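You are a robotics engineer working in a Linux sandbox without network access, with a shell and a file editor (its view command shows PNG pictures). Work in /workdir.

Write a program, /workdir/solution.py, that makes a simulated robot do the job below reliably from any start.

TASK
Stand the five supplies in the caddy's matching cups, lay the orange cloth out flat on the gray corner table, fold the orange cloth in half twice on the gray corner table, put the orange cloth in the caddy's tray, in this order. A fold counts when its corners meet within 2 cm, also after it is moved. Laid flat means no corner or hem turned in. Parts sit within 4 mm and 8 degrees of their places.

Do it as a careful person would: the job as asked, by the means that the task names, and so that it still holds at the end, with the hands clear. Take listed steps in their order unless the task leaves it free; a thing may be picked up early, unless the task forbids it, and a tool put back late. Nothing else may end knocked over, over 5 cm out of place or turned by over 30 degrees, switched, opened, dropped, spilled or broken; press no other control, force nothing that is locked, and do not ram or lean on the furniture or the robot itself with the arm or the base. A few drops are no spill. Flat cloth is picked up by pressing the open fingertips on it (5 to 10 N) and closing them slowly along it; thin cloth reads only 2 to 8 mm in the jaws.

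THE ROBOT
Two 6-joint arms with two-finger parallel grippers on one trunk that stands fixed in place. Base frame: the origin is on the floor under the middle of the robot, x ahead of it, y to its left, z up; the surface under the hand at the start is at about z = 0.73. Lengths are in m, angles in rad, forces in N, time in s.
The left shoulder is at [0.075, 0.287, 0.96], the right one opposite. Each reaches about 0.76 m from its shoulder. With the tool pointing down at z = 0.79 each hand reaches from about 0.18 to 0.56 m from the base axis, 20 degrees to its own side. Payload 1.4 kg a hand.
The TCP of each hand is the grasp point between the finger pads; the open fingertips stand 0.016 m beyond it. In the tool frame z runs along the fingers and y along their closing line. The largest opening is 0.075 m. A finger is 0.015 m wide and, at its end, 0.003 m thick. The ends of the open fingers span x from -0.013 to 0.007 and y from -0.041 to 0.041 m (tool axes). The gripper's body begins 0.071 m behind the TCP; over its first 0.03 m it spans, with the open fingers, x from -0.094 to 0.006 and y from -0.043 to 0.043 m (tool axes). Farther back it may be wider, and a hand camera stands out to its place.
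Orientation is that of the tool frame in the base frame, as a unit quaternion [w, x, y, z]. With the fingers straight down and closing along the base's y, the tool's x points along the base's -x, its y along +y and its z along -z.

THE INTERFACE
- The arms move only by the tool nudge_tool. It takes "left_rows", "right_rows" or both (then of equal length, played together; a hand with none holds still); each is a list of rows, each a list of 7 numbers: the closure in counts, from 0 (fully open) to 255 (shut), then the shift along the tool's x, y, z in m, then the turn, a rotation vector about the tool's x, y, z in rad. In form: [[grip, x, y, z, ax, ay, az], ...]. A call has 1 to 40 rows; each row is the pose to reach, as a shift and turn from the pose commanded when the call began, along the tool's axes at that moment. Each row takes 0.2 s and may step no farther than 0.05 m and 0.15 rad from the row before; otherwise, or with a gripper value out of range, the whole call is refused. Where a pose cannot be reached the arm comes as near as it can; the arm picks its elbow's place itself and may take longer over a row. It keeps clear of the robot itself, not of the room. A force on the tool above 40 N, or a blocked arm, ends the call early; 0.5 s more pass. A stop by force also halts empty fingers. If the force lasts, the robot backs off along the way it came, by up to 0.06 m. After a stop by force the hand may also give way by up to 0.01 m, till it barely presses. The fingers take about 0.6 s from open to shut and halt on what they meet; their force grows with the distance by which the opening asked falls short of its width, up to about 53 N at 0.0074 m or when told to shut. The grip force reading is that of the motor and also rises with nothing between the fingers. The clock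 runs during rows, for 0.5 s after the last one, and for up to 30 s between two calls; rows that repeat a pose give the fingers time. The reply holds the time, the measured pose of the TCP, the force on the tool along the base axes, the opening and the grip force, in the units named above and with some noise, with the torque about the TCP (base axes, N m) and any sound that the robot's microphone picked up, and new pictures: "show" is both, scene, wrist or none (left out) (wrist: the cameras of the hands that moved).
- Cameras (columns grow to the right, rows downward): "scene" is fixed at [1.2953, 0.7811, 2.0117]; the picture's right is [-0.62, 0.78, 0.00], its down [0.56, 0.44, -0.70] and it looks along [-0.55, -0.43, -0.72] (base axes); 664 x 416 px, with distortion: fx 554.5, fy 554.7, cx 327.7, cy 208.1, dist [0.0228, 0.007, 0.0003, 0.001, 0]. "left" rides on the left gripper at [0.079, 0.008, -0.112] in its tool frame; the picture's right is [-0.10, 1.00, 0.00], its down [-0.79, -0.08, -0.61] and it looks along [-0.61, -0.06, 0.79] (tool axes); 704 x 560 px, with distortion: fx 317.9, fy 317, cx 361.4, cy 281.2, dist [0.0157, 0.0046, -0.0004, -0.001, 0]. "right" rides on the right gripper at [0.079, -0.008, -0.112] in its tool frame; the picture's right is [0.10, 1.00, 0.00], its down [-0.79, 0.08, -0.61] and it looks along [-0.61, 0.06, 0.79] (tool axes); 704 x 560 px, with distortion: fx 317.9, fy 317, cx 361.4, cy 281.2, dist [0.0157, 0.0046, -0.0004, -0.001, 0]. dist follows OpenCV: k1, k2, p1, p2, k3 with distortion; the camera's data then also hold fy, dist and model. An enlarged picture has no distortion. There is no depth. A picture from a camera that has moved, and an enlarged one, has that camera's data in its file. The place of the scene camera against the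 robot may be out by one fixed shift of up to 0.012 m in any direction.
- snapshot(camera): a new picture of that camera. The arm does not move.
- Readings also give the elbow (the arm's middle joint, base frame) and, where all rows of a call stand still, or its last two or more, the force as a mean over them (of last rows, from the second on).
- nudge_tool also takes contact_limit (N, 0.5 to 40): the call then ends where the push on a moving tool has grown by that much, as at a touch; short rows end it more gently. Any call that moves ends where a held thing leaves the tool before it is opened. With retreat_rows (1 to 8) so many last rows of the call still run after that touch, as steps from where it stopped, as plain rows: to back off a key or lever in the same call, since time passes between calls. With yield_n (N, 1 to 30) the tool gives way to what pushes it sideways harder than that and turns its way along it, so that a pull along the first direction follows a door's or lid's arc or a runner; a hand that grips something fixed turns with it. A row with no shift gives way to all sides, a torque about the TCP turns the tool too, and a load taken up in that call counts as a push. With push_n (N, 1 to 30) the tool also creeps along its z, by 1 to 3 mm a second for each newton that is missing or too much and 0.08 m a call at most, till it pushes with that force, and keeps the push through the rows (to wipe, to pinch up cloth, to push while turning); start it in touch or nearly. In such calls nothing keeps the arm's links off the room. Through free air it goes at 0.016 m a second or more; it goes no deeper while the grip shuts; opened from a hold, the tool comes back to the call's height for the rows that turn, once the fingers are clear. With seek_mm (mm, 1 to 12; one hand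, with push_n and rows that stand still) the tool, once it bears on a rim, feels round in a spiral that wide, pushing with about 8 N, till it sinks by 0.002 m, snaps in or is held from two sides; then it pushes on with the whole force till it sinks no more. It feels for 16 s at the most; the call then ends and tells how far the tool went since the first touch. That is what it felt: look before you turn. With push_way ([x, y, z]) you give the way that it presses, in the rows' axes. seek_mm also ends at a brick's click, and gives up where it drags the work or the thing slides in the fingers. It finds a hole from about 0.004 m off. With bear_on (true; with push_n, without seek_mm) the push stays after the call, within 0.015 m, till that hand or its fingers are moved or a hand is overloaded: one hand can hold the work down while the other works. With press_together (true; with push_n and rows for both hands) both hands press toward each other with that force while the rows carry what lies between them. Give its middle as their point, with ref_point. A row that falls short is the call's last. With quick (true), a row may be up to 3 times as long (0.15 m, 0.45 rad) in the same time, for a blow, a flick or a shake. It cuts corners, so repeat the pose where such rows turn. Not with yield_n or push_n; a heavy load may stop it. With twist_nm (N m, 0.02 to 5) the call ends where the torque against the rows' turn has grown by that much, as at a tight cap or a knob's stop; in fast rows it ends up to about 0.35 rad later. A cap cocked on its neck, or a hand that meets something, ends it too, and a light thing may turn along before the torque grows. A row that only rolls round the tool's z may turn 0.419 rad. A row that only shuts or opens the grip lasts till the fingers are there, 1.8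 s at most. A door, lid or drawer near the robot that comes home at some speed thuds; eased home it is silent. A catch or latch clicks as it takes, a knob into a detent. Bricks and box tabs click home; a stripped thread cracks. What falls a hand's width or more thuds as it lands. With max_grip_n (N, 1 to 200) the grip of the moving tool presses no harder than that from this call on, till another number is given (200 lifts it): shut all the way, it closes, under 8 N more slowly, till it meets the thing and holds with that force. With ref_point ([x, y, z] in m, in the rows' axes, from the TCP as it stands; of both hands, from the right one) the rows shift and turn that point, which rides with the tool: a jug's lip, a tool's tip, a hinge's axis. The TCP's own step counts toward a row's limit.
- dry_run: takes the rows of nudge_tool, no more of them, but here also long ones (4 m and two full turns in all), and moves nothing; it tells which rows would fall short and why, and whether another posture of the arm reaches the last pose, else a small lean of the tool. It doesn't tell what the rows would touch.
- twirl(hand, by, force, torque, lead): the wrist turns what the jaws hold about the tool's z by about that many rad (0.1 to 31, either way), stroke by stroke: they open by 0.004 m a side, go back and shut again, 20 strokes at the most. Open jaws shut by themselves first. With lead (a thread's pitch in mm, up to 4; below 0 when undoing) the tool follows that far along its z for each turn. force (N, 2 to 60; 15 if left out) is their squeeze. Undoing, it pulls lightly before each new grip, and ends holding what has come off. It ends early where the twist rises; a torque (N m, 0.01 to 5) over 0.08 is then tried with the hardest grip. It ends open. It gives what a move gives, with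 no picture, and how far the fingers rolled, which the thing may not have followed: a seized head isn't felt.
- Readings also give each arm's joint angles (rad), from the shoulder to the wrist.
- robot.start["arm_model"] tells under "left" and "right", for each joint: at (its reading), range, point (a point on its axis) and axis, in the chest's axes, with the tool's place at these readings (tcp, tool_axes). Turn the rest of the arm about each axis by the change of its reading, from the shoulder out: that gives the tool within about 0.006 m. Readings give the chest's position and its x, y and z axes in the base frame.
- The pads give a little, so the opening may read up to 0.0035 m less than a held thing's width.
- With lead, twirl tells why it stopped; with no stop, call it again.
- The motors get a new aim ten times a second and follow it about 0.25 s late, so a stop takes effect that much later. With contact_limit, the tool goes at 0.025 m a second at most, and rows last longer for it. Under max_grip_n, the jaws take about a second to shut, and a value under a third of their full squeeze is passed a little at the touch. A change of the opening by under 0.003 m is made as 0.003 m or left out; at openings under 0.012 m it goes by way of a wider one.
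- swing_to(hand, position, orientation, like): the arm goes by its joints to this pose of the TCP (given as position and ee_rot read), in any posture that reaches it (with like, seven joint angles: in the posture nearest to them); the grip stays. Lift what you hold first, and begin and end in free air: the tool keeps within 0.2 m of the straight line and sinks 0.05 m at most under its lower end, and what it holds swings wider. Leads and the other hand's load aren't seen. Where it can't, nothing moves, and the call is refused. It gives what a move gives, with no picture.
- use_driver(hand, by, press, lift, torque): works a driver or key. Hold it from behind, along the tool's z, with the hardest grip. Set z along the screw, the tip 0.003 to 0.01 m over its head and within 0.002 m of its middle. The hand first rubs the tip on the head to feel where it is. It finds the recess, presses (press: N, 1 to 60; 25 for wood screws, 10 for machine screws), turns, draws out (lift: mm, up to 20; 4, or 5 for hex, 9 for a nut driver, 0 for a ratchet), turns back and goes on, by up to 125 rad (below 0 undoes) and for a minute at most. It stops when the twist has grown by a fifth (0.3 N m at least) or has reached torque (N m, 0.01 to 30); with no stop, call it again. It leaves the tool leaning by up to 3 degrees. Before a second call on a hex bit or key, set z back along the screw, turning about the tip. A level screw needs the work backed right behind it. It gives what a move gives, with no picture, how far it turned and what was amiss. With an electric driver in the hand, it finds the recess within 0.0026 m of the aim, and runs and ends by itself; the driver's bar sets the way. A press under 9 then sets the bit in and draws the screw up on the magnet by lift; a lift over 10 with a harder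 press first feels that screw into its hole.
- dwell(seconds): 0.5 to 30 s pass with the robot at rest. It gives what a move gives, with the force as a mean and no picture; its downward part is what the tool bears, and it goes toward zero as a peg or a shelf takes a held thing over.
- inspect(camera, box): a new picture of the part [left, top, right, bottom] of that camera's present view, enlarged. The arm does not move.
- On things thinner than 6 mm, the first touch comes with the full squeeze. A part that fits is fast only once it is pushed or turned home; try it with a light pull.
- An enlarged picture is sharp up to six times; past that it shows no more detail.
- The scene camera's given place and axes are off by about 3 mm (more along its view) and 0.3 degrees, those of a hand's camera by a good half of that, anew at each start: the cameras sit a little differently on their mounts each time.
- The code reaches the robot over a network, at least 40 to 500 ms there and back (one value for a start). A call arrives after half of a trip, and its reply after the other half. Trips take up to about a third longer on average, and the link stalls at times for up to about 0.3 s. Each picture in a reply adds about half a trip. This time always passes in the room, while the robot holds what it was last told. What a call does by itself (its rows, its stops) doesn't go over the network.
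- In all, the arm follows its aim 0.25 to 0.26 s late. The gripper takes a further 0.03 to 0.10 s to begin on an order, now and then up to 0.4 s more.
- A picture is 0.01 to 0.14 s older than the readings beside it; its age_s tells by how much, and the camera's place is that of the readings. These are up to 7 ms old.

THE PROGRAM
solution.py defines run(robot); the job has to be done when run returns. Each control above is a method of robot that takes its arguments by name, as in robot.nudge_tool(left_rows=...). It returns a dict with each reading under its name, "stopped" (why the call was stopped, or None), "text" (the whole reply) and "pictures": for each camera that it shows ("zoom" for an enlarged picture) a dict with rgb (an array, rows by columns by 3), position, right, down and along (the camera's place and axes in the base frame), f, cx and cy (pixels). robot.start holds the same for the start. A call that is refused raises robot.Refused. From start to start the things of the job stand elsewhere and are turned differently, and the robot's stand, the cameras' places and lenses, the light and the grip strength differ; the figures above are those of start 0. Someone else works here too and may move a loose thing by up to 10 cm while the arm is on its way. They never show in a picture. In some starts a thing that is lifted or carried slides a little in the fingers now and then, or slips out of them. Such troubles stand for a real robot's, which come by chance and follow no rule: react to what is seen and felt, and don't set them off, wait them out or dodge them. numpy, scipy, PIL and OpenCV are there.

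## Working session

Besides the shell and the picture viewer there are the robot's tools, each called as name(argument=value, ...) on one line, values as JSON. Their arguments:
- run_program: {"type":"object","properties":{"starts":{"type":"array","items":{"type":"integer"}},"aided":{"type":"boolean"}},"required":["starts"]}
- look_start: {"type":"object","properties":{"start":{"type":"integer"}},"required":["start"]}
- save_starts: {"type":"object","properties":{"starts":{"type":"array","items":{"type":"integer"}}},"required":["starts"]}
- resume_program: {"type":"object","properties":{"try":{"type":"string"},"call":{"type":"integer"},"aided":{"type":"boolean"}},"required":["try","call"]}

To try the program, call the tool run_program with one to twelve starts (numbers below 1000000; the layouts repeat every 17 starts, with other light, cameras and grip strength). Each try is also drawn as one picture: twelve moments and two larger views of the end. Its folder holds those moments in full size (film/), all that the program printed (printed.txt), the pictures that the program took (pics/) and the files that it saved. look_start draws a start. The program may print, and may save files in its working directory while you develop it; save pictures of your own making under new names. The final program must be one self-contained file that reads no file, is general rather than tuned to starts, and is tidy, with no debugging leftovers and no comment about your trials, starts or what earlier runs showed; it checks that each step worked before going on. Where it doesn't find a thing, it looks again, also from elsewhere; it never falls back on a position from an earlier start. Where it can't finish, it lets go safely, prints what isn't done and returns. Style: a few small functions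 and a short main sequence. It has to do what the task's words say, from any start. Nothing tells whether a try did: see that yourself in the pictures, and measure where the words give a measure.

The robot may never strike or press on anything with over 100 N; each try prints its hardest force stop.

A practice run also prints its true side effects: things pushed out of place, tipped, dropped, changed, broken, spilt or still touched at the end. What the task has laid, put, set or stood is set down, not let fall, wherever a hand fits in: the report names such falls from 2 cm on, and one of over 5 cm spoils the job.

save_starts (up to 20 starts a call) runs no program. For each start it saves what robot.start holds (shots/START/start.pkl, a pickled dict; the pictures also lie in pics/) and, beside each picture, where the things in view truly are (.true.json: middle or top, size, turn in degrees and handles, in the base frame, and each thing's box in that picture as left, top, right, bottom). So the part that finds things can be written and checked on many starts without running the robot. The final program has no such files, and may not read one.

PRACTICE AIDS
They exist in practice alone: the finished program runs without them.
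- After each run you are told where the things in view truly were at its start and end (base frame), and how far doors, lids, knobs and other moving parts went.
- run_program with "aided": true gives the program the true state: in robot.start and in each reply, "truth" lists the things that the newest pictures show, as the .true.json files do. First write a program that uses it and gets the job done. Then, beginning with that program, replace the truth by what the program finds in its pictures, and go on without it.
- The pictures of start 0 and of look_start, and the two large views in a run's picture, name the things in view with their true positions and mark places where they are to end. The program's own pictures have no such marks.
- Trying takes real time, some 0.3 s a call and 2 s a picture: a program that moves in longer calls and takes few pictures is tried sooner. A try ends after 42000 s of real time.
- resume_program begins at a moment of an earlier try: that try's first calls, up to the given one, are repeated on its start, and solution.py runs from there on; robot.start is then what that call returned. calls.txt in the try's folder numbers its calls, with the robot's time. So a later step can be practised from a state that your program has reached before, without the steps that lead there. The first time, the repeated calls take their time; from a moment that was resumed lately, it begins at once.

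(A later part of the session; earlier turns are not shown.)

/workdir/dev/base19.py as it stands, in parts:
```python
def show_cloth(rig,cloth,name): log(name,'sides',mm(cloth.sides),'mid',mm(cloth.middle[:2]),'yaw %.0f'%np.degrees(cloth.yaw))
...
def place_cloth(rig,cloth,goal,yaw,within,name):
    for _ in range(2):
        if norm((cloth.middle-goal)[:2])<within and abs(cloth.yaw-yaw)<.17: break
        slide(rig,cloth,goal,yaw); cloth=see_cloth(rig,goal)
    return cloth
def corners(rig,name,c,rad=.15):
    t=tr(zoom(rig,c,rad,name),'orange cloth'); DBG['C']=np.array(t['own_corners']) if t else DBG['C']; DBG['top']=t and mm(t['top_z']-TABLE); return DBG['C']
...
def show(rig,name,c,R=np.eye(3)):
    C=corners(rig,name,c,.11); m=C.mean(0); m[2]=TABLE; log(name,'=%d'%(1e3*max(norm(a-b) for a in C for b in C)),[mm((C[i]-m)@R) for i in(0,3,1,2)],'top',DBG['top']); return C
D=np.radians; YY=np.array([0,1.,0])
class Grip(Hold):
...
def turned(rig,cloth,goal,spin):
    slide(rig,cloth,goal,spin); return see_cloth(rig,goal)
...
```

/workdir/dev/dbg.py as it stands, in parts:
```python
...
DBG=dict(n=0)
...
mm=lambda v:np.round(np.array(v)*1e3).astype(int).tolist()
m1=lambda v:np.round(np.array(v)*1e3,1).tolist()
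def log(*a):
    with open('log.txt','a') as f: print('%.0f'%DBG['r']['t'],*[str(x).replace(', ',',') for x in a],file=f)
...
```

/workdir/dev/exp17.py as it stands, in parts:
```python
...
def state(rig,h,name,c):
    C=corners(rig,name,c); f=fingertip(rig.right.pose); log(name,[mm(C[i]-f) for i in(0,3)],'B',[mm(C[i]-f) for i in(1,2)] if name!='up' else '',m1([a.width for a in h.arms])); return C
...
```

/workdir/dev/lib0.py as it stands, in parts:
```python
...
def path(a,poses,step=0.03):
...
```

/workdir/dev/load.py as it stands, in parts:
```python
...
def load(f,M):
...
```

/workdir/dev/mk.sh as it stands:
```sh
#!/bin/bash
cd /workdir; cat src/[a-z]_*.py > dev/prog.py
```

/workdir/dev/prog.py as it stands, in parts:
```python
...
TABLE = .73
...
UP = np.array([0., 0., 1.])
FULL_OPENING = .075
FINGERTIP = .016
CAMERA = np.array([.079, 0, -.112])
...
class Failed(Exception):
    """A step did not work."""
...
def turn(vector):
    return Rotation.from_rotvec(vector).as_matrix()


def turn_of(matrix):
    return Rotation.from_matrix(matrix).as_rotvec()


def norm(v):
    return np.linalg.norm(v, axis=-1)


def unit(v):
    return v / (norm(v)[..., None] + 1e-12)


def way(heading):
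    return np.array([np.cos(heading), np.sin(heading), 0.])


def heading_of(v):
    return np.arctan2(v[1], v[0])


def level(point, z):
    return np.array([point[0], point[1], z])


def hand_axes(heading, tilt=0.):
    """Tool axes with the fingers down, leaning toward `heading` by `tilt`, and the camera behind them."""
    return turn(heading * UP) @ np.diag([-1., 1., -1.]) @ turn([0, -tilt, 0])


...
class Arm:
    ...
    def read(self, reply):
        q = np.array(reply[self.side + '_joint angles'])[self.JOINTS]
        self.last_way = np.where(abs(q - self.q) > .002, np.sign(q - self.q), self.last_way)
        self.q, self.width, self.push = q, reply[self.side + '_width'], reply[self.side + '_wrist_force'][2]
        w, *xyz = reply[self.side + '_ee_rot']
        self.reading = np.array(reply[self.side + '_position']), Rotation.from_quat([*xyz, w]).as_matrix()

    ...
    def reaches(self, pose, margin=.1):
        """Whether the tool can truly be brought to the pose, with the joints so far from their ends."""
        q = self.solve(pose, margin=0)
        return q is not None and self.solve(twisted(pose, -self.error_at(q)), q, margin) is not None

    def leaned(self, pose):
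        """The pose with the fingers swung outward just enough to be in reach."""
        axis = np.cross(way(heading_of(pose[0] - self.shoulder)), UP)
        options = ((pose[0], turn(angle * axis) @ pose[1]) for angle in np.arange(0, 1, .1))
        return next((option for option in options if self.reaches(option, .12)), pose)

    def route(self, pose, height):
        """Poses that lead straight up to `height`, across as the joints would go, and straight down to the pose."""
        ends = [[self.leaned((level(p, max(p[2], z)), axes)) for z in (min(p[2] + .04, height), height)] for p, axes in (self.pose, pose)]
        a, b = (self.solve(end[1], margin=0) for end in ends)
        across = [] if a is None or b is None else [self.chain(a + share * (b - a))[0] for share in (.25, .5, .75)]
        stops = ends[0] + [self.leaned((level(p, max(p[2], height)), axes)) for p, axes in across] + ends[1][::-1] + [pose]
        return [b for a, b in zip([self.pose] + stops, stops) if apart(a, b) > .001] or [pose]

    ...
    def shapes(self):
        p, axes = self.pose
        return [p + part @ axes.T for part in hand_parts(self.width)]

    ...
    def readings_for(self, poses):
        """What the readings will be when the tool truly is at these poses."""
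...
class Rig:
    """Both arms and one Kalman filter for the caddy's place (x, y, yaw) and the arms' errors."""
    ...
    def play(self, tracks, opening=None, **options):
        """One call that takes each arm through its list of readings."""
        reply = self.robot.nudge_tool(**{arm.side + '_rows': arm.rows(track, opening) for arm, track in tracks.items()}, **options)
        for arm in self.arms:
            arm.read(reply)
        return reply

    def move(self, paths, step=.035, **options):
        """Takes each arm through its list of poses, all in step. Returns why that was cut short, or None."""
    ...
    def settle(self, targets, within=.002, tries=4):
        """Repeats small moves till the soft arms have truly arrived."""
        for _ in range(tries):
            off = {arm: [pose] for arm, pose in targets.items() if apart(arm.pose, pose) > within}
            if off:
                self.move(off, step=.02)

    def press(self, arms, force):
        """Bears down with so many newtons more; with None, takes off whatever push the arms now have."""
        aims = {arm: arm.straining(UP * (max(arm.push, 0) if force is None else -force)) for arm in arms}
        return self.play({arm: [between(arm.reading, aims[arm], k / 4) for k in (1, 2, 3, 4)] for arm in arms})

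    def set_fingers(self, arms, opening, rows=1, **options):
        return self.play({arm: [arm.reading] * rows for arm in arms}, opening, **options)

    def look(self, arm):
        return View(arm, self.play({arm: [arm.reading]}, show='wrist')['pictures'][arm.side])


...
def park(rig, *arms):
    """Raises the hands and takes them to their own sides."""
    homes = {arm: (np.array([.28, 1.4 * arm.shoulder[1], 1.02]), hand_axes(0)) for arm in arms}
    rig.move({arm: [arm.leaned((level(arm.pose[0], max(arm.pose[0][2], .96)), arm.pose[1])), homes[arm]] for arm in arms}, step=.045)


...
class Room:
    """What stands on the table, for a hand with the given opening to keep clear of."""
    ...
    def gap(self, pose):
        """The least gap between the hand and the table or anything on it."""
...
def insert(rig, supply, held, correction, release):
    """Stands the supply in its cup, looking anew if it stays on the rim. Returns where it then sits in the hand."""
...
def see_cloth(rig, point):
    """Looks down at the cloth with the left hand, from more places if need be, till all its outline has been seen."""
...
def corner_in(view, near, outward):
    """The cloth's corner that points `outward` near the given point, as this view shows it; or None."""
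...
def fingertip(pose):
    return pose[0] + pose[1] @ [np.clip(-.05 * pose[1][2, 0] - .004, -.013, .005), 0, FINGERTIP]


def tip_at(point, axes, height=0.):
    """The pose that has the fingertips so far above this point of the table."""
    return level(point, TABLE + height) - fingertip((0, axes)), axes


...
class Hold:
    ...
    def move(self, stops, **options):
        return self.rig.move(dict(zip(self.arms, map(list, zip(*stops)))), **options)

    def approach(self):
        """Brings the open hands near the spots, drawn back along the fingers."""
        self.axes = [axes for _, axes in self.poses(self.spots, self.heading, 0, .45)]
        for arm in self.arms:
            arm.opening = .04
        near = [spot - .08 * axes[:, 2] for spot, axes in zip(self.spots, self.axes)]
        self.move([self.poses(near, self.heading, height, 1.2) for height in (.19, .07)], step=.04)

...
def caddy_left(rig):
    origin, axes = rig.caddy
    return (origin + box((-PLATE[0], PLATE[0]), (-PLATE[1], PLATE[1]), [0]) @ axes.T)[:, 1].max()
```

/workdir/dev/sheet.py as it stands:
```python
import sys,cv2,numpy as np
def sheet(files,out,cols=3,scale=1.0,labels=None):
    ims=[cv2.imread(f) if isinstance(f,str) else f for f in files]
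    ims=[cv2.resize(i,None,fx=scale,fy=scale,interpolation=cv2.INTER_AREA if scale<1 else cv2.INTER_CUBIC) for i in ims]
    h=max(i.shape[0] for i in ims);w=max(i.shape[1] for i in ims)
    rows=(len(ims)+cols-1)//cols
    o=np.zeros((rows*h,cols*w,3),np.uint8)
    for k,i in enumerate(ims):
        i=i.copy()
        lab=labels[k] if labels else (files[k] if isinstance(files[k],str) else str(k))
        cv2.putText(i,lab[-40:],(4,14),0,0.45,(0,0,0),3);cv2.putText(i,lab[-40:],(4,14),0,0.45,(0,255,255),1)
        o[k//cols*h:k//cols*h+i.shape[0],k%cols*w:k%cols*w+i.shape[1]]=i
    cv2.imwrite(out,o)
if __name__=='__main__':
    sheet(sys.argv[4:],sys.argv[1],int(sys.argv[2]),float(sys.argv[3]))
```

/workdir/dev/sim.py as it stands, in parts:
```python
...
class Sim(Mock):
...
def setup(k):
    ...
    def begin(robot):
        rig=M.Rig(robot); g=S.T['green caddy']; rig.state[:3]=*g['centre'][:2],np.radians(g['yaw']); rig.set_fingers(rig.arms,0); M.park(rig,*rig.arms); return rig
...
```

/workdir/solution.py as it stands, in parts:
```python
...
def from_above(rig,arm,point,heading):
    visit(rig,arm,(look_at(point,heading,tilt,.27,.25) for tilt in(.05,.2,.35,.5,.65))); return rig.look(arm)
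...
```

View /workdir/dev/s1.png

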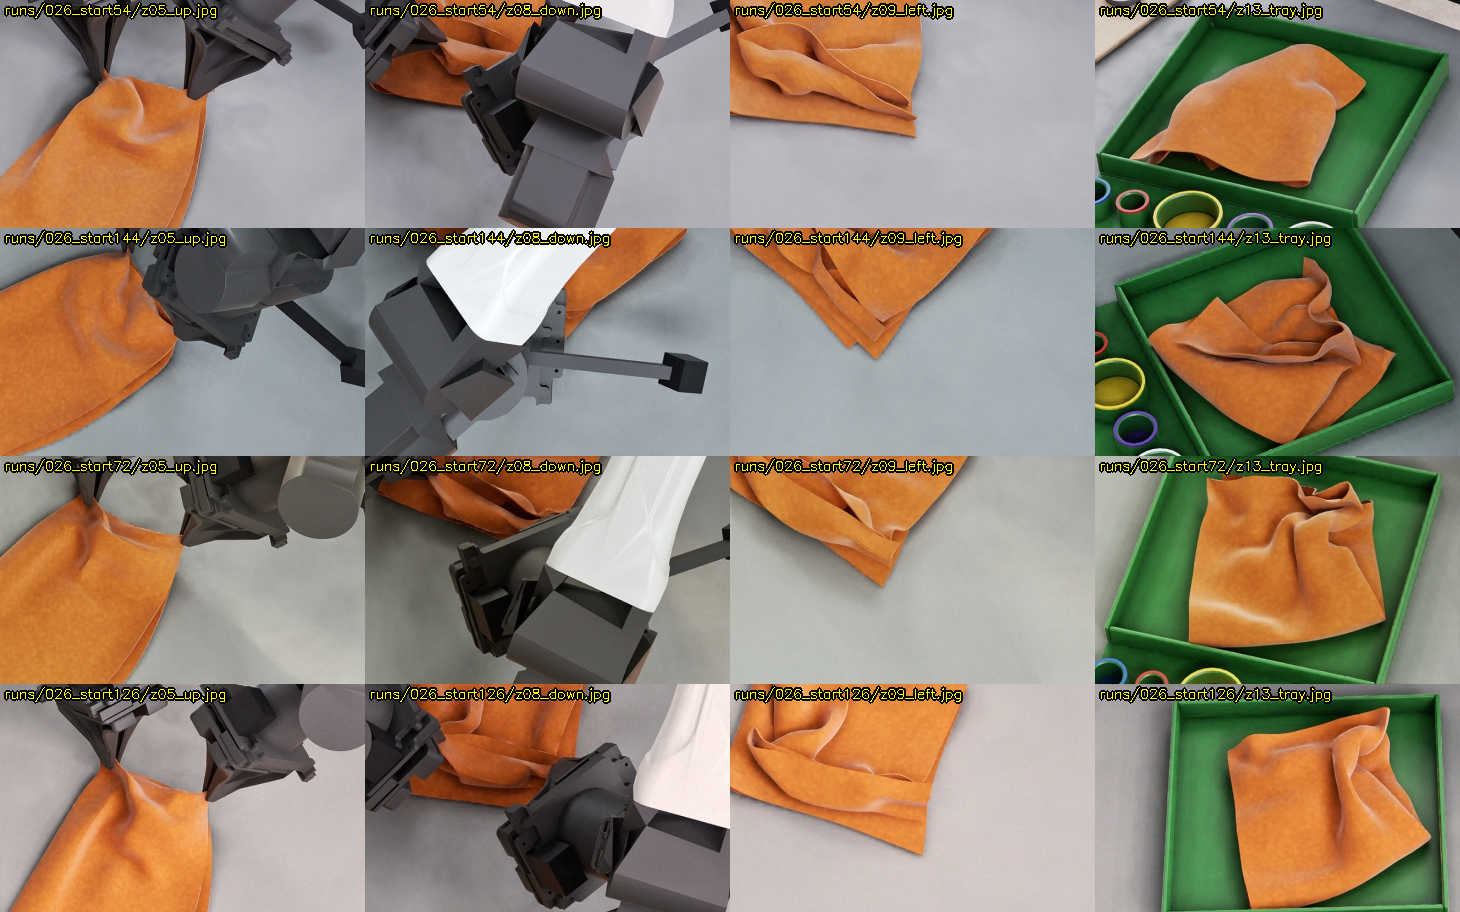

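```bash
cd /workdir
grep -n "" runs/026_start144/calls.txt | sed -n '60,100p' | cut -c1-150; cat dev/load.py dev/mock.py; python - <<'E'
import pickle
s=pickle.load(open('shots/8/start.pkl','rb')); print(s.keys()); print(s['arm_model']['right'])
E
```

```text
60:60 94.1 s nudge_tool
61:61 94.9 s nudge_tool
62:62 95.7 s nudge_tool
63:63 95.8 s inspect
64:64 100.9 s nudge_tool
65:65 105.4 s nudge_tool
66:66 106.3 s nudge_tool
67:67 107.6 s nudge_tool
68:68 109.4 s nudge_tool
69:69 110.6 s nudge_tool
70:70 112.6 s nudge_tool
71:71 117.0 s nudge_tool
72:72 117.1 s inspect
73:73 117.3 s dry_run
74:74 120.7 s nudge_tool
75:75 121.4 s nudge_tool
76:76 121.7 s dry_run
77:77 124.9 s nudge_tool
78:78 125.7 s nudge_tool
79:79 129.0 s nudge_tool
80:80 129.8 s nudge_tool
81:81 130.7 s nudge_tool
82:82 132.1 s nudge_tool
83:83 137.9 s nudge_tool
84:84 139.0 s nudge_tool
85:85 140.8 s nudge_tool
86:86 140.9 s dry_run
87:87 143.7 s nudge_tool
88:88 144.4 s nudge_tool
89:89 144.7 s dry_run
90:90 147.8 s nudge_tool
91:91 148.5 s nudge_tool
92:92 151.0 s nudge_tool
93:93 151.1 s inspect
94:94 151.2 s dry_run
95:95 155.2 s nudge_tool
96:96 156.0 s nudge_tool
97:97 157.7 s nudge_tool
98:98 157.8 s dry_run
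99:99 160.6 s nudge_tool
100:100 161.3 s nudge_tool
import pickle,glob,cv2,numpy as np
def load(f,M):
    out=[]
    with open(f,'rb') as h:
        while True:
            try: e=pickle.load(h)
            except EOFError: break
            a=M.Arm.__new__(M.Arm); a.__dict__=e['view']['arm']; v=M.View.__new__(M.View); v.__dict__=e['view']; v.arm=a; e['view']=v; out.append(e)
            if 'jpg' in e: v.rgb=cv2.imdecode(e.pop('jpg'),1); v.whole=cv2.imdecode(e.pop('whole'),0); v.maps={}; v.free=v.without([]).free
            if 'whole' not in v.__dict__: v.whole=np.uint8(v.rgb.max(2)>0); v.hand=[v.pixels(p) for p in M.hand_parts(a.width)[:5]]
    return out
NAMES=dict(white='alcohol bottle',purple='glue stick',yellow='grease jar',red='needle tube',blue='oil bottle')
def truth(es):
    T={}
    for e in es: T.update({t['name']:t for t in e['truth'] or []})
    return T
import pickle,json,glob,numpy as np
from scipy.spatial.transform import Rotation as Ro
class Refused(Exception): pass
class Mock:
    Refused=Refused
    def __init__(s,k):
        s.start=pickle.load(open(f'/workdir/shots/{k%17}/start.pkl','rb')); s.T={}; s.dry=0
        for f in glob.glob(f'/workdir/shots/{k%17}/pics/*.true.json'): s.T.update({t['name']:t for t in json.load(open(f))['things']})
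    def dry_run(s,**k): s.dry+=1; return dict(text='every row is in reach')
dict_keys(['stopped', 'text', 't', 'left_position', 'left_ee_rot', 'left_wrist_force', 'left_ft_torque', 'left_width', 'left_finger_force', 'left_joint angles', 'left_elbow', 'right_position', 'right_ee_rot', 'right_wrist_force', 'right_ft_torque', 'right_width', 'right_finger_force', 'right_joint angles', 'right_elbow', 'chest position', 'chest axes', 'pictures', 'arm_model'])
{'at': [-0.81838, 0.05882, 0.0, 1.62298, 1.45543, 1.58162, -0.81594], 'range': [[-2.58309, 3.01942], [-1.53589, 2.05949], [0.0, 0.0], [0.03491, 3.05433], [-1.53589, 1.53589], [0.03491, 3.10669], [-2.05949, 2.05949]], 'point': [[0.06, -0.3, -0.0409], [0.0737, -0.3146, 0.0], [0.0737, -0.3146, 0.0], [0.0843, -0.3259, 0.2635], [0.2552, -0.5085, 0.296], [0.2824, -0.5376, 0.2222], [0.2553, -0.5091, 0.1867]], 'axis': [[0.0, 0.0, 1.0], [0.73, 0.6834, 0.0], [0.0, 0.0, 0.0], [0.73, 0.6834, 0.0], [0.73, 0.6834, 0.0], [-0.6834, 0.73, -0.0044], [-0.0048, -0.0106, -0.9999]], 'slides': [False, False, False, False, False, False, False], 'tcp': [0.2106, -0.5104, 0.056], 'tool_axes': [[-1.0, 0.0024, 0.0048], [0.0024, 0.9999, -0.0106], [-0.0048, -0.0106, -0.9999]]}
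```

```bash
cd /workdir; cat > dev/base20.py <<'E'
def jaws(heading,elev,roll): return hand_axes(heading,np.pi/2-elev)@turn(roll*UP)
def blade(point,axes,opening,height):
    return level(point,TABLE+height)-axes@[-.004,-np.sign(axes[2,1])*(opening/2+.003)*min(1,3*abs(axes[2,1])),FINGERTIP],axes
def nip(pose): return pose[0]+pose[1]@[-.004,0,FINGERTIP]
def fits(room,arm,pose,gap=.003):
    x,_,z=pose[0]+pose[1]@CAMERA
    return (x>.205 or z>.89) and room.gap(pose)>gap and arm.reaches(pose,.06)
def flat_pose(room,arm,point,height,heading,roll,opening=0,elev=D(42)):
    opts=sorted(itertools.product(np.arange(-8,9)*.08,np.arange(-2,8)*.06,(1,.9,.8,.65)),key=lambda o:abs(o[0])+1.2*abs(o[1])+2*(1-o[2]))
    for sw,el,less in opts:
        pose=blade(point,jaws(heading+sw,elev+el,roll*less),opening,height)
        if fits(room,arm,pose): DBG['got']=[round(np.degrees(v)) for v in(heading+sw,elev+el,roll*less)]; return pose
    log('no flat pose',mm(point),mm(height),round(np.degrees(heading)),round(np.degrees(roll))); raise Failed('flat')
def mv(rig,stops,**k):
    st=rig.move({a:[s[i] for s in stops] for i,a in enumerate((rig.right,rig.left)) if stops[0][i] is not None},**k)
    if st: log('MOVE',st[:90])
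def near_corner(rig,i,name,c):
    C=corners(rig,name,c,.13); P=C[[np.linalg.norm((p-c)[:2])<.05 for p in C]]; return P if len(P) else level(c,TABLE)[None]
class Edge:
    """left hand gathers the near left corner, right hand clamps the near right corner flat"""
    def __init__(s,rig,cloth,inset=(.018,.02),lift=.085,depth=.014,entry=.06,truth=True):
        s.rig=rig; R,L=rig.right,rig.left; C=cloth.corners; ex=unit(C[1]-C[0]+C[2]-C[3]); ey=np.cross(UP,ex); H=heading_of(ex); s.room=room=Room(rig,.03); s.H=H
        L.opening=0; e=corner_in(from_above(rig,L,C[3],H-D(50)),C[3],unit(ey-ex)); log(' left corner',e is not None and mm((e-C[3])[:2])); e=C[3] if e is None else e
        g=Grip(rig,(L,),[e+depth*(ex-ey)],H-D(55)); g.styles=[(0,.75)]; g.approach(); spot=g.spots[0]; s.axes=ax=g.axes[0]
        L.opening=.056; mv(rig,[(None,tip_at(spot,ax,h)) for h in(.035,.016)],step=.02); rig.settle({L:tip_at(spot,ax,.012)},.0025,4); mv(rig,[(None,tip_at(spot,ax,0))],step=.004)
        rig.press([L],9); rig.set_fingers([L],0,1,max_grip_n=25); rig.press([L],-9); rig.set_fingers([L],0,2,max_grip_n=200); spot=fingertip(L.pose); log(' gather',m1(L.width),mm((spot-g.spots[0])[:2]))
        a=level(C[0],TABLE); A0=near_corner(rig,0,'corner',a) if truth else a[None]
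        R.opening=FULL_OPENING; at=lambda x,y,h,hd,w:flat_pose(room,R,a+x*ex+y*ey,h,H+D(hd),-np.pi/2,w)
        up=tip_at(spot-.022*ey,ax,lift); rig.move({R:R.route(at(-.06,entry-.02,.05,25,.075),TABLE+.17)},step=.04); rig.look(R)
        mv(rig,[(None,tip_at(spot,ax,.03)),(None,up)],step=.012); rig.settle({R:at(-.055,entry-.02,.008,25,.075)},.003,3); rig.look(R); A=near_corner(rig,0,'lifted',a); log(' lifted',DBG['got'],'moved',mm(A.mean(0)-A0.mean(0)))
        mv(rig,[(at(inset[0],entry,.003,25,.075),None)],step=.012); rig.look(R); corners(rig,'entered',a,.13)
        mv(rig,[(None,tip_at(spot+.002*ey,ax,.03))],step=.012); A=near_corner(rig,0,'lowered',a); log(' lowered moved',mm(A.mean(0)-A0.mean(0))); rig.look(R)
        if truth: a=a+level(A.mean(0)-A0.mean(0),0)
        mv(rig,[(at(inset[0],inset[1]+.012,.003,40,.075),None)],step=.008); R.opening=.05; mv(rig,[(at(*inset,.003,60,.05),None)],step=.008); R.opening=.025; mv(rig,[(at(*inset,.003,60,.025),None)],step=.008)
        rig.settle({R:at(*inset,.003,60,.025)},.003,2); rig.look(R); corners(rig,'traced',a,.09)
        rig.set_fingers([R],0,4); p,axs=R.pose; mv(rig,[((p+.02*UP,axs),None)],step=.01); rig.look(R); A=near_corner(rig,0,'clamped',a)
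        s.held=(A-nip(R.pose))@R.pose[1]; log(' clamped',DBG['got'],m1(R.width),'in hand',mm(s.held)); s.inset=inset
        s.r=a+inset[0]*ex+inset[1]*ey; s.l=level(spot,TABLE); s.gap=(s.l-s.r)@turn(H*UP)+[0,.002,0]; log(' span',mm(s.gap))
    def left_pose(s,point,height,yaw,pitch):
        L=s.rig.left; Z=turn(yaw*UP); ax=turn((yaw-s.H)*UP)@s.axes
        for less,sw in sorted(itertools.product(np.arange(1,-.01,-.05),(0,-.15,.15,-.3,.3,-.45,-.6,.45)),key=lambda o:1-o[0]+abs(o[1])):
            pose=tip_at(point,L.leaned(tip_at(point,turn(sw*UP)@turn(less*pitch*Z[:,1])@ax,height))[1],height)
            if fits(s.room,L,pose): DBG['gl']=round(np.degrees(turn_of(pose[1]@ax.T)@Z[:,1])); return pose
        log('no left pose',mm(point),mm(height)); raise Failed('left')
    def both(s,point,height,yaw,heading,roll,pitch,sign=1):
        return flat_pose(s.room,s.rig.right,point,height,yaw+D(heading),D(roll)),s.left_pose(point+turn(yaw*UP)@(s.gap*[sign,1,0]),height+.003,yaw,D(pitch))
    def draw_out(s,way_out,rise=.004):
        rig=s.rig; R=rig.right; p,ax=R.pose; n=ax[:,1]*np.sign(ax[2,1])
        R.opening=.016; mv(rig,[((p+.007*n,ax),None)]*3); rig.look(R); p=R.pose[0]
        mv(rig,[((p+.02*way_out+rise*.3*UP,ax),None),((p+.036*way_out+rise*UP,ax),None)],step=.006); mv(rig,[(R.leaned((p+.045*way_out+.07*UP,ax)),None)],step=.02)
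    def left_out(s,slip):
        rig=s.rig; L=rig.left; p,ax=L.pose; rig.set_fingers([L],.014,3)
        if np.any(slip): mv(rig,[(None,L.leaned((p+slip+.002*UP,ax)))],step=.005)
        rig.set_fingers([L],.03,2); p,ax=L.pose; mv(rig,[(None,L.leaned((p-.03*ax[:,2]+up*UP,ax))) for up in(.003,.06)],step=.015)
    def flip(s,short=0):
        rig=s.rig; R=rig.right; X=lambda x:np.array([x,s.r[1],TABLE]); at=lambda p,z,t:s.both(p,z,0,60+40*t,-90+180*t,65*t,1-2*t)
        mv(rig,[at(s.r,.08,.2),at(X(.29),.13,.3),at(X(.26),.15,.42),at(X(.26),.15,.42),at(X(.30),.135,.6)],step=.02)
        def target(name):
            C=corners(rig,name,X(.4),.15); B=C[np.argsort(-norm(C-nip(R.pose)))[:2]] if name=='apex' else C[s.B]
            if name=='apex': s.B=np.argsort(-norm(C-nip(R.pose)))[:2]; s.A=np.argsort(-norm(C-nip(R.pose)))[2:]
            b=B.mean(0); [rig.look(a) for a in rig.arms]; return b,level(b,TABLE)+[-.8*s.inset[0]-short,.8*s.inset[1],0]
        b0,end=target('apex'); mv(rig,[at(end-[.1,0,0],.105,.8),at(end-[.05,0,0],.06,1)],step=.015); b,end=target('near')
        mv(rig,[at(end-[.013,0,0],.025,1)],step=.015); rig.settle(dict(zip((R,rig.left),at(end,.012,1))),.003,3); mv(rig,[at(end,.008,1)],step=.005)
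        C=corners(rig,'down',b,.1); log('down',DBG['got'],DBG['gl'],'B',mm(b[:2]),'tip',mm(nip(R.pose)-level(b,TABLE)),'A',[mm(C[i]-b) for i in s.A],'B',[mm((C[i]-b)[:2]) for i in s.B]); rig.look(R)
        s.left_out(np.array([.025,0,0])); C=corners(rig,'leftout',b,.13); log(' B moved',mm((C[s.B].mean(0)-b)[:2])); s.draw_out(-way(heading_of(R.pose[1][:,2]))); park(rig,*rig.arms)
        C=corners(rig,'left',b,.1); log('left A-B',mm(C[s.A].mean(0)-C[s.B].mean(0)),'B moved',mm((C[s.B].mean(0)-b)[:2])); return b+[-.07,.07,0]
    def lay(s,end,yaw,floor,run_up=0,length=.135,name=''):
        rig=s.rig; R=rig.right; back=way(yaw); hang=length+.03+8*floor; start=end+(length+run_up)*back
        at=lambda p,z,y,t:s.both(p,z,y,65+15*t,-88+75*t,35*t)
        mv(rig,[at(s.r,hang/2,s.H,.5),at(s.r,hang,s.H,1)]+[at(s.r+t*(start-s.r),hang,s.H+t*(yaw-s.H),1) for t in(.25,.5,.75,1,1)],step=.025); C=corners(rig,'hang',start+.08*UP,.16); log(' hang',[mm(c-nip(R.pose)) for c in C[[0,3,1,2]]])
        mv(rig,[at(end+t*length*back,floor+.012+t*(length-.024),yaw,r) for t,r in((1,1),(.57,.7),(.14,.2),(0,0))],step=.015); rig.settle(dict(zip((R,rig.left),at(end,floor+.005,yaw,0))),.004,1); log(' laid',DBG['got'])
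        show(rig,name+'held',end+turn(yaw*UP)@[.06,.06,0])
    def let_go(s): s.left_out(0); s.draw_out(-way(heading_of(s.rig.right.pose[1][:,2])),.012); park(s.rig,*s.rig.arms)
def strip_right(rig,x=.495):
    y0=np.clip(caddy_left(rig)+.085,.09,.155); cloth=see_cloth(rig,[.35,y0+.135]); goal=np.array([x,y0+.107,TABLE]); cloth=turned(rig,cloth,goal,np.pi/2)
    if cloth.sides[0]<.2: raise Failed('not turned')
    cloth=place_cloth(rig,cloth,goal,0,.025,'slid'); park(rig,rig.left); show_cloth(rig,cloth,'strip'); return cloth
def resumed(robot):
    import base64
    d=pickle.loads(base64.b64decode(STATE)); r=robot.start; DBG['r']=r; robot.start=dict(r,arm_model=d['arm_model']); robot.start.pop('pictures',None)
    rig=Rig(robot); rig.state[:]=d['state']; rig.cov=d['cov']
    for s in rig.supplies: s.done=True
    for a in rig.arms: a.opening=a.width
    return rig
E
cat > dev/state.py <<'E'
import sys,pickle,base64
f=open(f'/workdir/runs/{sys.argv[1]}/views.pkl','rb'); k=int(sys.argv[1].split('start')[1])
while 1:
    try: e=pickle.load(f)
    except EOFError: break
s=pickle.load(open(f'/workdir/shots/{k%17}/start.pkl','rb'))
print('STATE=%r'%base64.b64encode(pickle.dumps(dict(arm_model=s['arm_model'],state=e['state'].tolist(),cov=e['cov']))).decode())
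E
cat > dev/exp20.py <<'E'
def run(robot):
    DBG['cap']=300
    try:
        rig=resumed(robot); cloth=strip_right(rig); e=Edge(rig,cloth); c=e.flip(); show(rig,'fold2',c)
    except (TimeUp,Failed) as e: print('ended',repr(e))
E
cat > dev/x10.py <<'E'
import sys; sys.path.insert(0,'/workdir/dev')
from sim import *
from scipy.optimize import linprog
from scipy.spatial import ConvexHull
def depth(A,B):
    E=np.r_[ConvexHull(A).equations,ConvexHull(B).equations]; r=linprog([0,0,0,1],A_ub=np.c_[E[:,:3],-np.ones(len(E))],b_ub=-E[:,3],bounds=[(None,None)]*4); return 2*r.x[3]
for k in map(int,sys.argv[1:]):
    M,S=setup(k); G=[]; Z=.732; mv=M.mv; rig=M.begin(S)
    for s in rig.supplies: s.done=True
    def m(rig,stops,**kw):
        for stop in stops:
            mv(rig,[stop],**kw); a,b=[x.shapes() for x in rig.arms]; G.append((round(1e3*min(depth(p,q) for p in a for q in b)),round(S.r['t'])))
    M.mv=m; y0=np.clip(M.caddy_left(rig)+.085,.09,.155)+.032; y1=y0+.15
    def rect(x0,x1): S.poly=np.array([[x0,y0,Z],[x1,y0,Z],[x1,y1,Z],[x0,y1,Z]])
    def c(rig,name,c,rad=0):
        M.DBG['top']=0
        if name in('apex','near','down','leftout','left'): rect(.285,.435); return np.array([S.poly[1],S.poly[1],M.nip(rig.right.pose),M.nip(rig.right.pose)])
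        return S.poly[[0,0,1,1]]
    M.corners=c; rect(.345,.645)
    try:
        e=M.Edge(rig,M.see_cloth(rig,[.5,.25])); e.flip(); rect(.33,.48); e=M.Edge(rig,M.see_cloth(rig,[.4,.25])); e.lay(e.r,0,0,.0); o,a=rig.caddy
        e.lay(o+a@[.055,-.035-.057,0],M.heading_of(a[:,1]),M.FLOOR); e.let_go()
    except M.Failed as x: print(x)
    L=open('log.txt').read().split('\n'); print(k%17,S.short[:2],sorted(G)[:2],*[' '.join(l.split()[1:4]) for l in L if any(w in l for w in('down','lifted','clamped','laid','no '))])
E
build(){ cat dev/prog.py dev/dbg.py dev/sup.py dev/base19.py dev/base20.py > solution.py; python dev/state.py $1 >> solution.py; cat $2 >> solution.py; python dev/lint.py solution.py; }
cat > dev/bld.sh <<'E'
# usage: sh dev/bld.sh RUN_FOR_STATE EXPFILE
cd /workdir; sh dev/mk.sh; cat dev/prog.py dev/dbg.py dev/sup.py dev/base19.py dev/base20.py > solution.py; python dev/state.py $1 >> solution.py; cat $2 >> solution.py; python dev/lint.py solution.py
E
sh dev/bld.sh 026_start144 dev/exp20.py; time python dev/x10.py 8 4 0 1 11
```

```text
undefined from_above in __init__Traceback (most recent call last):
  File "/workdir/dev/x10.py", line 21, in <module>
    e=M.Edge(rig,M.see_cloth(rig,[.5,.25])); e.flip(); rect(.33,.48); e=M.Edge(rig,M.see_cloth(rig,[.4,.25])); e.lay(e.r,0,0,.0); o,a=rig.caddy
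  File "/workdir/solution.py", line 1455, in __init__
    L.opening=0; e=corner_in(from_above(rig,L,C[3],H-D(50)),C[3],unit(ey-ex)); log(' left corner',e is not None and mm((e-C[3])[:2])); e=C[3] if e is None else e
                             ^^^^^^^^^^
NameError: name 'from_above' is not defined

real	0m1.638s
user	0m1.423s
sys	0m0.246s
```

```bash
cd /workdir; sed -i '1i def from_above(rig,arm,point,heading):\n    visit(rig,arm,(look_at(point,heading,tilt,.27,.25) for tilt in(.05,.2,.35,.5,.65))); return rig.look(arm)' dev/base20.py; sh dev/bld.sh 026_start144 dev/exp20.py; time python dev/x10.py 8 4 0 1 11
```

```text
8 [] [(-22, 116), (-21, 39)] lifted [25,42,-90] moved clamped [60,42,-90] 2.0 down [100,42,90] 54 lifted [25,42,-90] moved clamped [60,42,-90] 2.0 laid [65,49,-88] laid [59,66,-57]
4 [('right', [0.359, -0.19, 0.766], 159), ('right', [0.357, -0.193, 0.768], 159)] [(-21, 38), (-20, 114)] lifted [25,42,-90] moved clamped [60,42,-90] 2.0 down [91,52,90] 48 lifted [25,42,-90] moved clamped [60,42,-90] 2.0 laid [65,49,-88] laid [66,49,-70]
0 [('right', [0.268, -0.219, 0.79], 163), ('right', [0.266, -0.222, 0.81], 163)] [(-22, 39), (-22, 116)] lifted [25,42,-90] moved clamped [60,42,-90] 2.0 down [100,42,90] 54 lifted [25,42,-90] moved clamped [60,42,-90] 2.0 laid [65,49,-88] laid [53,63,-88]
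1 [('right', [0.339, -0.312, 0.77], 162), ('right', [0.337, -0.314, 0.79], 164)] [(-22, 39), (-22, 116)] lifted [25,42,-90] moved clamped [60,42,-90] 2.0 down [100,42,90] 54 lifted [25,42,-90] moved clamped [60,42,-90] 2.0 laid [65,49,-88] laid [42,52,-70]
flat
11 [] [(-22, 116), (-21, 40)] lifted [25,42,-90] moved clamped [60,42,-90] 2.0 down [100,42,90] 54 lifted [25,42,-90] moved clamped [60,42,-90] 2.0 laid [65,49,-88] no flat pose
real	1m10.763s
user	1m7.792s
sys	0m4.063s
```

```bash
cd /workdir; sed -i 's/G.append((round(1e3\*min(depth(p,q) for p in a for q in b)),round(S.r\[.t.\])))/G.append((*min((round(1e3*depth(p,q)),i,j) for i,p in enumerate(a) for j,q in enumerate(b)),round(S.r["t"])))/; s/sorted(G)\[:2\]/[g for g in G if g[0]<12]/' dev/x10.py; python dev/x10.py 8; sed -i 's/H-D(55)); g.styles/H-D(75)); g.styles/' dev/base20.py; sh dev/bld.sh 026_start144 dev/exp20.py;  python dev/x10.py 8
```

```text
8 [] [(-12, 3, 3, 37), (-21, 3, 3, 39), (1, 4, 3, 41), (10, 5, 3, 108), (-12, 3, 3, 114), (-22, 3, 3, 116), (1, 4, 3, 118), (10, 4, 4, 153)] lifted [25,42,-90] moved clamped [60,42,-90] 2.0 down [100,42,90] 54 lifted [25,42,-90] moved clamped [60,42,-90] 2.0 laid [65,49,-88] laid [59,66,-57]
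8 [] [(-14, 3, 3, 37), (-19, 3, 3, 40), (9, 4, 3, 42), (-14, 3, 3, 114), (-20, 3, 3, 117), (8, 4, 3, 119), (11, 3, 4, 153)] lifted [25,42,-90] moved clamped [60,42,-90] 2.0 down [100,42,90] 36 lifted [25,42,-90] moved clamped [60,42,-90] 2.0 laid [65,49,-88] laid [59,66,-57]
```

```bash
cd /workdir; python - <<'E'
s=open('dev/base20.py').read()
s=s.replace("H-D(75)); g.styles","H-D(60)); g.styles").replace("lift=.085,depth=.014,entry=.06","lift=.095,depth=.013,entry=.048")
s=s.replace("R.opening=FULL_OPENING; at=","R.opening=.06; at=").replace("spot-.022*ey","spot-.012*ey").replace(",25,.075)",",25,.06)")
s=s.replace("mv(rig,[(None,tip_at(spot+.002*ey,ax,.03))],step=.012); A=","mv(rig,[(at(inset[0],entry-.008,.003,30,.06),tip_at(spot,ax,.07)),(at(inset[0],inset[1]+.012,.003,40,.06),tip_at(spot+.003*ey,ax,.035))],step=.01); A=")
s=s.replace("mv(rig,[(at(inset[0],inset[1]+.012,.003,40,.075),None)],step=.008); R.opening=.05; mv(rig,[(at(*inset,.003,60,.05),None)],step=.008);","mv(rig,[(at(*inset,.003,60,.06),None)],step=.008);")
s=s.replace("R.opening=.025; mv(rig,[(at(*inset,.003,60,.025),None)],step=.008)","rig.play({R:R.readings_for([at(*inset,.003,60,w) for w in(.05,.04,.03,.02)])},.02)").replace("rig.settle({R:at(*inset,.003,60,.025)}","rig.settle({R:at(*inset,.003,60,.02)}")
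open('dev/base20.py','w').write(s)
E
sh dev/bld.sh 026_start144 dev/exp20.py;  python dev/x10.py 8
```

```text
8 [] [(5, 1, 3, 38), (4, 1, 3, 115)] lifted [25,42,-90] moved clamped [60,42,-90] 2.0 down [100,42,90] 48 lifted [25,42,-90] moved clamped [60,42,-90] 2.0 laid [65,49,-88] laid [59,66,-57]
```

resume_program(try="026_start144", call=71, aided=true)

```text
start 144: the program ran to its end; ended at 233 s after 84 calls; force stops 0; side effects: none; picture: runs/027_start144/film.png
truly, at the start (base frame, m): green caddy middle [0.349, -0.195, 0.742], turned -96.0 degrees; alcohol bottle middle [0.386, -0.565, 0.783], turned 32.0 degrees; glue stick middle [0.22, -0.447, 0.778], turned -90.0 degrees; grease jar middle [0.182, -0.56, 0.758], turned 28.0 degrees; needle tube middle [0.295, -0.487, 0.773], turned -90.0 degrees; oil bottle middle [0.295, -0.611, 0.74], turned 4.0 degrees; orange cloth middle [0.526, 0.305, 0.73], its own corners [[0.389, 0.48, 0.731], [0.354, 0.179, 0.731], [0.655, 0.138, 0.731], [0.662, 0.41, 0.674]], 100% lying open; gray corner table top [0.42, -0.191, 0.73], turned -90.0 degrees; caddy's tray top [0.315, -0.191, 0.734], turned -96.0 degrees; supplies board middle [0.295, -0.487, 0.736], turned -90.0 degrees; teal t-shirt middle [0.493, -0.696, 0.772], its own corners (two of the hem, then the upper outer ends) [[0.398, -0.706, 0.732], [0.515, -0.683, 0.731], [0.399, -0.77, 0.74], [0.417, -0.633, 0.733]], the middle of its top edge [0.577, -0.749, 0.74], 11% lying open
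truly, at the end (base frame, m): green caddy middle [0.349, -0.195, 0.742], turned -96.0 degrees; alcohol bottle middle [0.386, -0.565, 0.783], turned 32.0 degrees; glue stick middle [0.22, -0.447, 0.778], turned -90.0 degrees; grease jar middle [0.182, -0.56, 0.758], turned 28.0 degrees; needle tube middle [0.295, -0.487, 0.773], turned -90.0 degrees; oil bottle middle [0.295, -0.611, 0.74], turned 4.0 degrees; orange cloth middle [0.393, 0.248, 0.737], its own corners [[0.364, 0.291, 0.746], [0.438, 0.138, 0.733], [0.442, 0.14, 0.731], [0.346, 0.28, 0.75]], 29% lying open; gray corner table top [0.42, -0.191, 0.73], turned -90.0 degrees; caddy's tray top [0.315, -0.191, 0.734], turned -96.0 degrees; supplies board middle [0.295, -0.487, 0.736], turned -90.0 degrees; teal t-shirt middle [0.493, -0.696, 0.772], its own corners (two of the hem, then the upper outer ends) [[0.398, -0.706, 0.732], [0.515, -0.683, 0.731], [0.399, -0.77, 0.74], [0.417, -0.633, 0.733]], the middle of its top edge [0.577, -0.749, 0.74], 11% lying open
```

```bash
cd /workdir; d=$(ls -dt runs/* | head -1); echo $d; cat $d/log.txt $d/printed.txt; ls $d
```

```text
runs/027_start144
153 strip sides [301,148,303,150] mid [516,195] yaw 4
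157  left corner [-4,-6]
171  gather 3.4 [15,4]
184  lifted [29,42,-90] moved [3,-38,-2]
189  lowered moved [3,-38,-2]
200  clamped [64,42,-90] 0.0 in hand [[-8,39,-11]]
200  span [22,153,0]
216 down [100,42,90] 48 B [444,174] tip [-15,18,9] A [[-112,125,21],[-101,137,18]] B [[-2,-2],[-6,-3]]
223  B moved [-3,-3]
232 left A-B [-85,146,16] B moved [-5,-35]
232 fold2 =170 [[-33,79,16],[-51,68,20],[41,-74,3],[45,-72,1]] top 32
calls.txt
film
film.png
log.txt
pics
printed.txt
solution.py
trace.txt
views.pkl
z01_corner.jpg
z02_lifted.jpg
z03_entered.jpg
z04_lowered.jpg
z05_traced.jpg
z06_clamped.jpg
z07_apex.jpg
z08_near.jpg
z09_down.jpg
z10_leftout.jpg
z11_left.jpg
z12_fold2.jpg
```

```bash
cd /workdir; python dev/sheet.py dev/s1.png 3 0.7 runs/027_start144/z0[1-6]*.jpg
```

```text
(no output)
```

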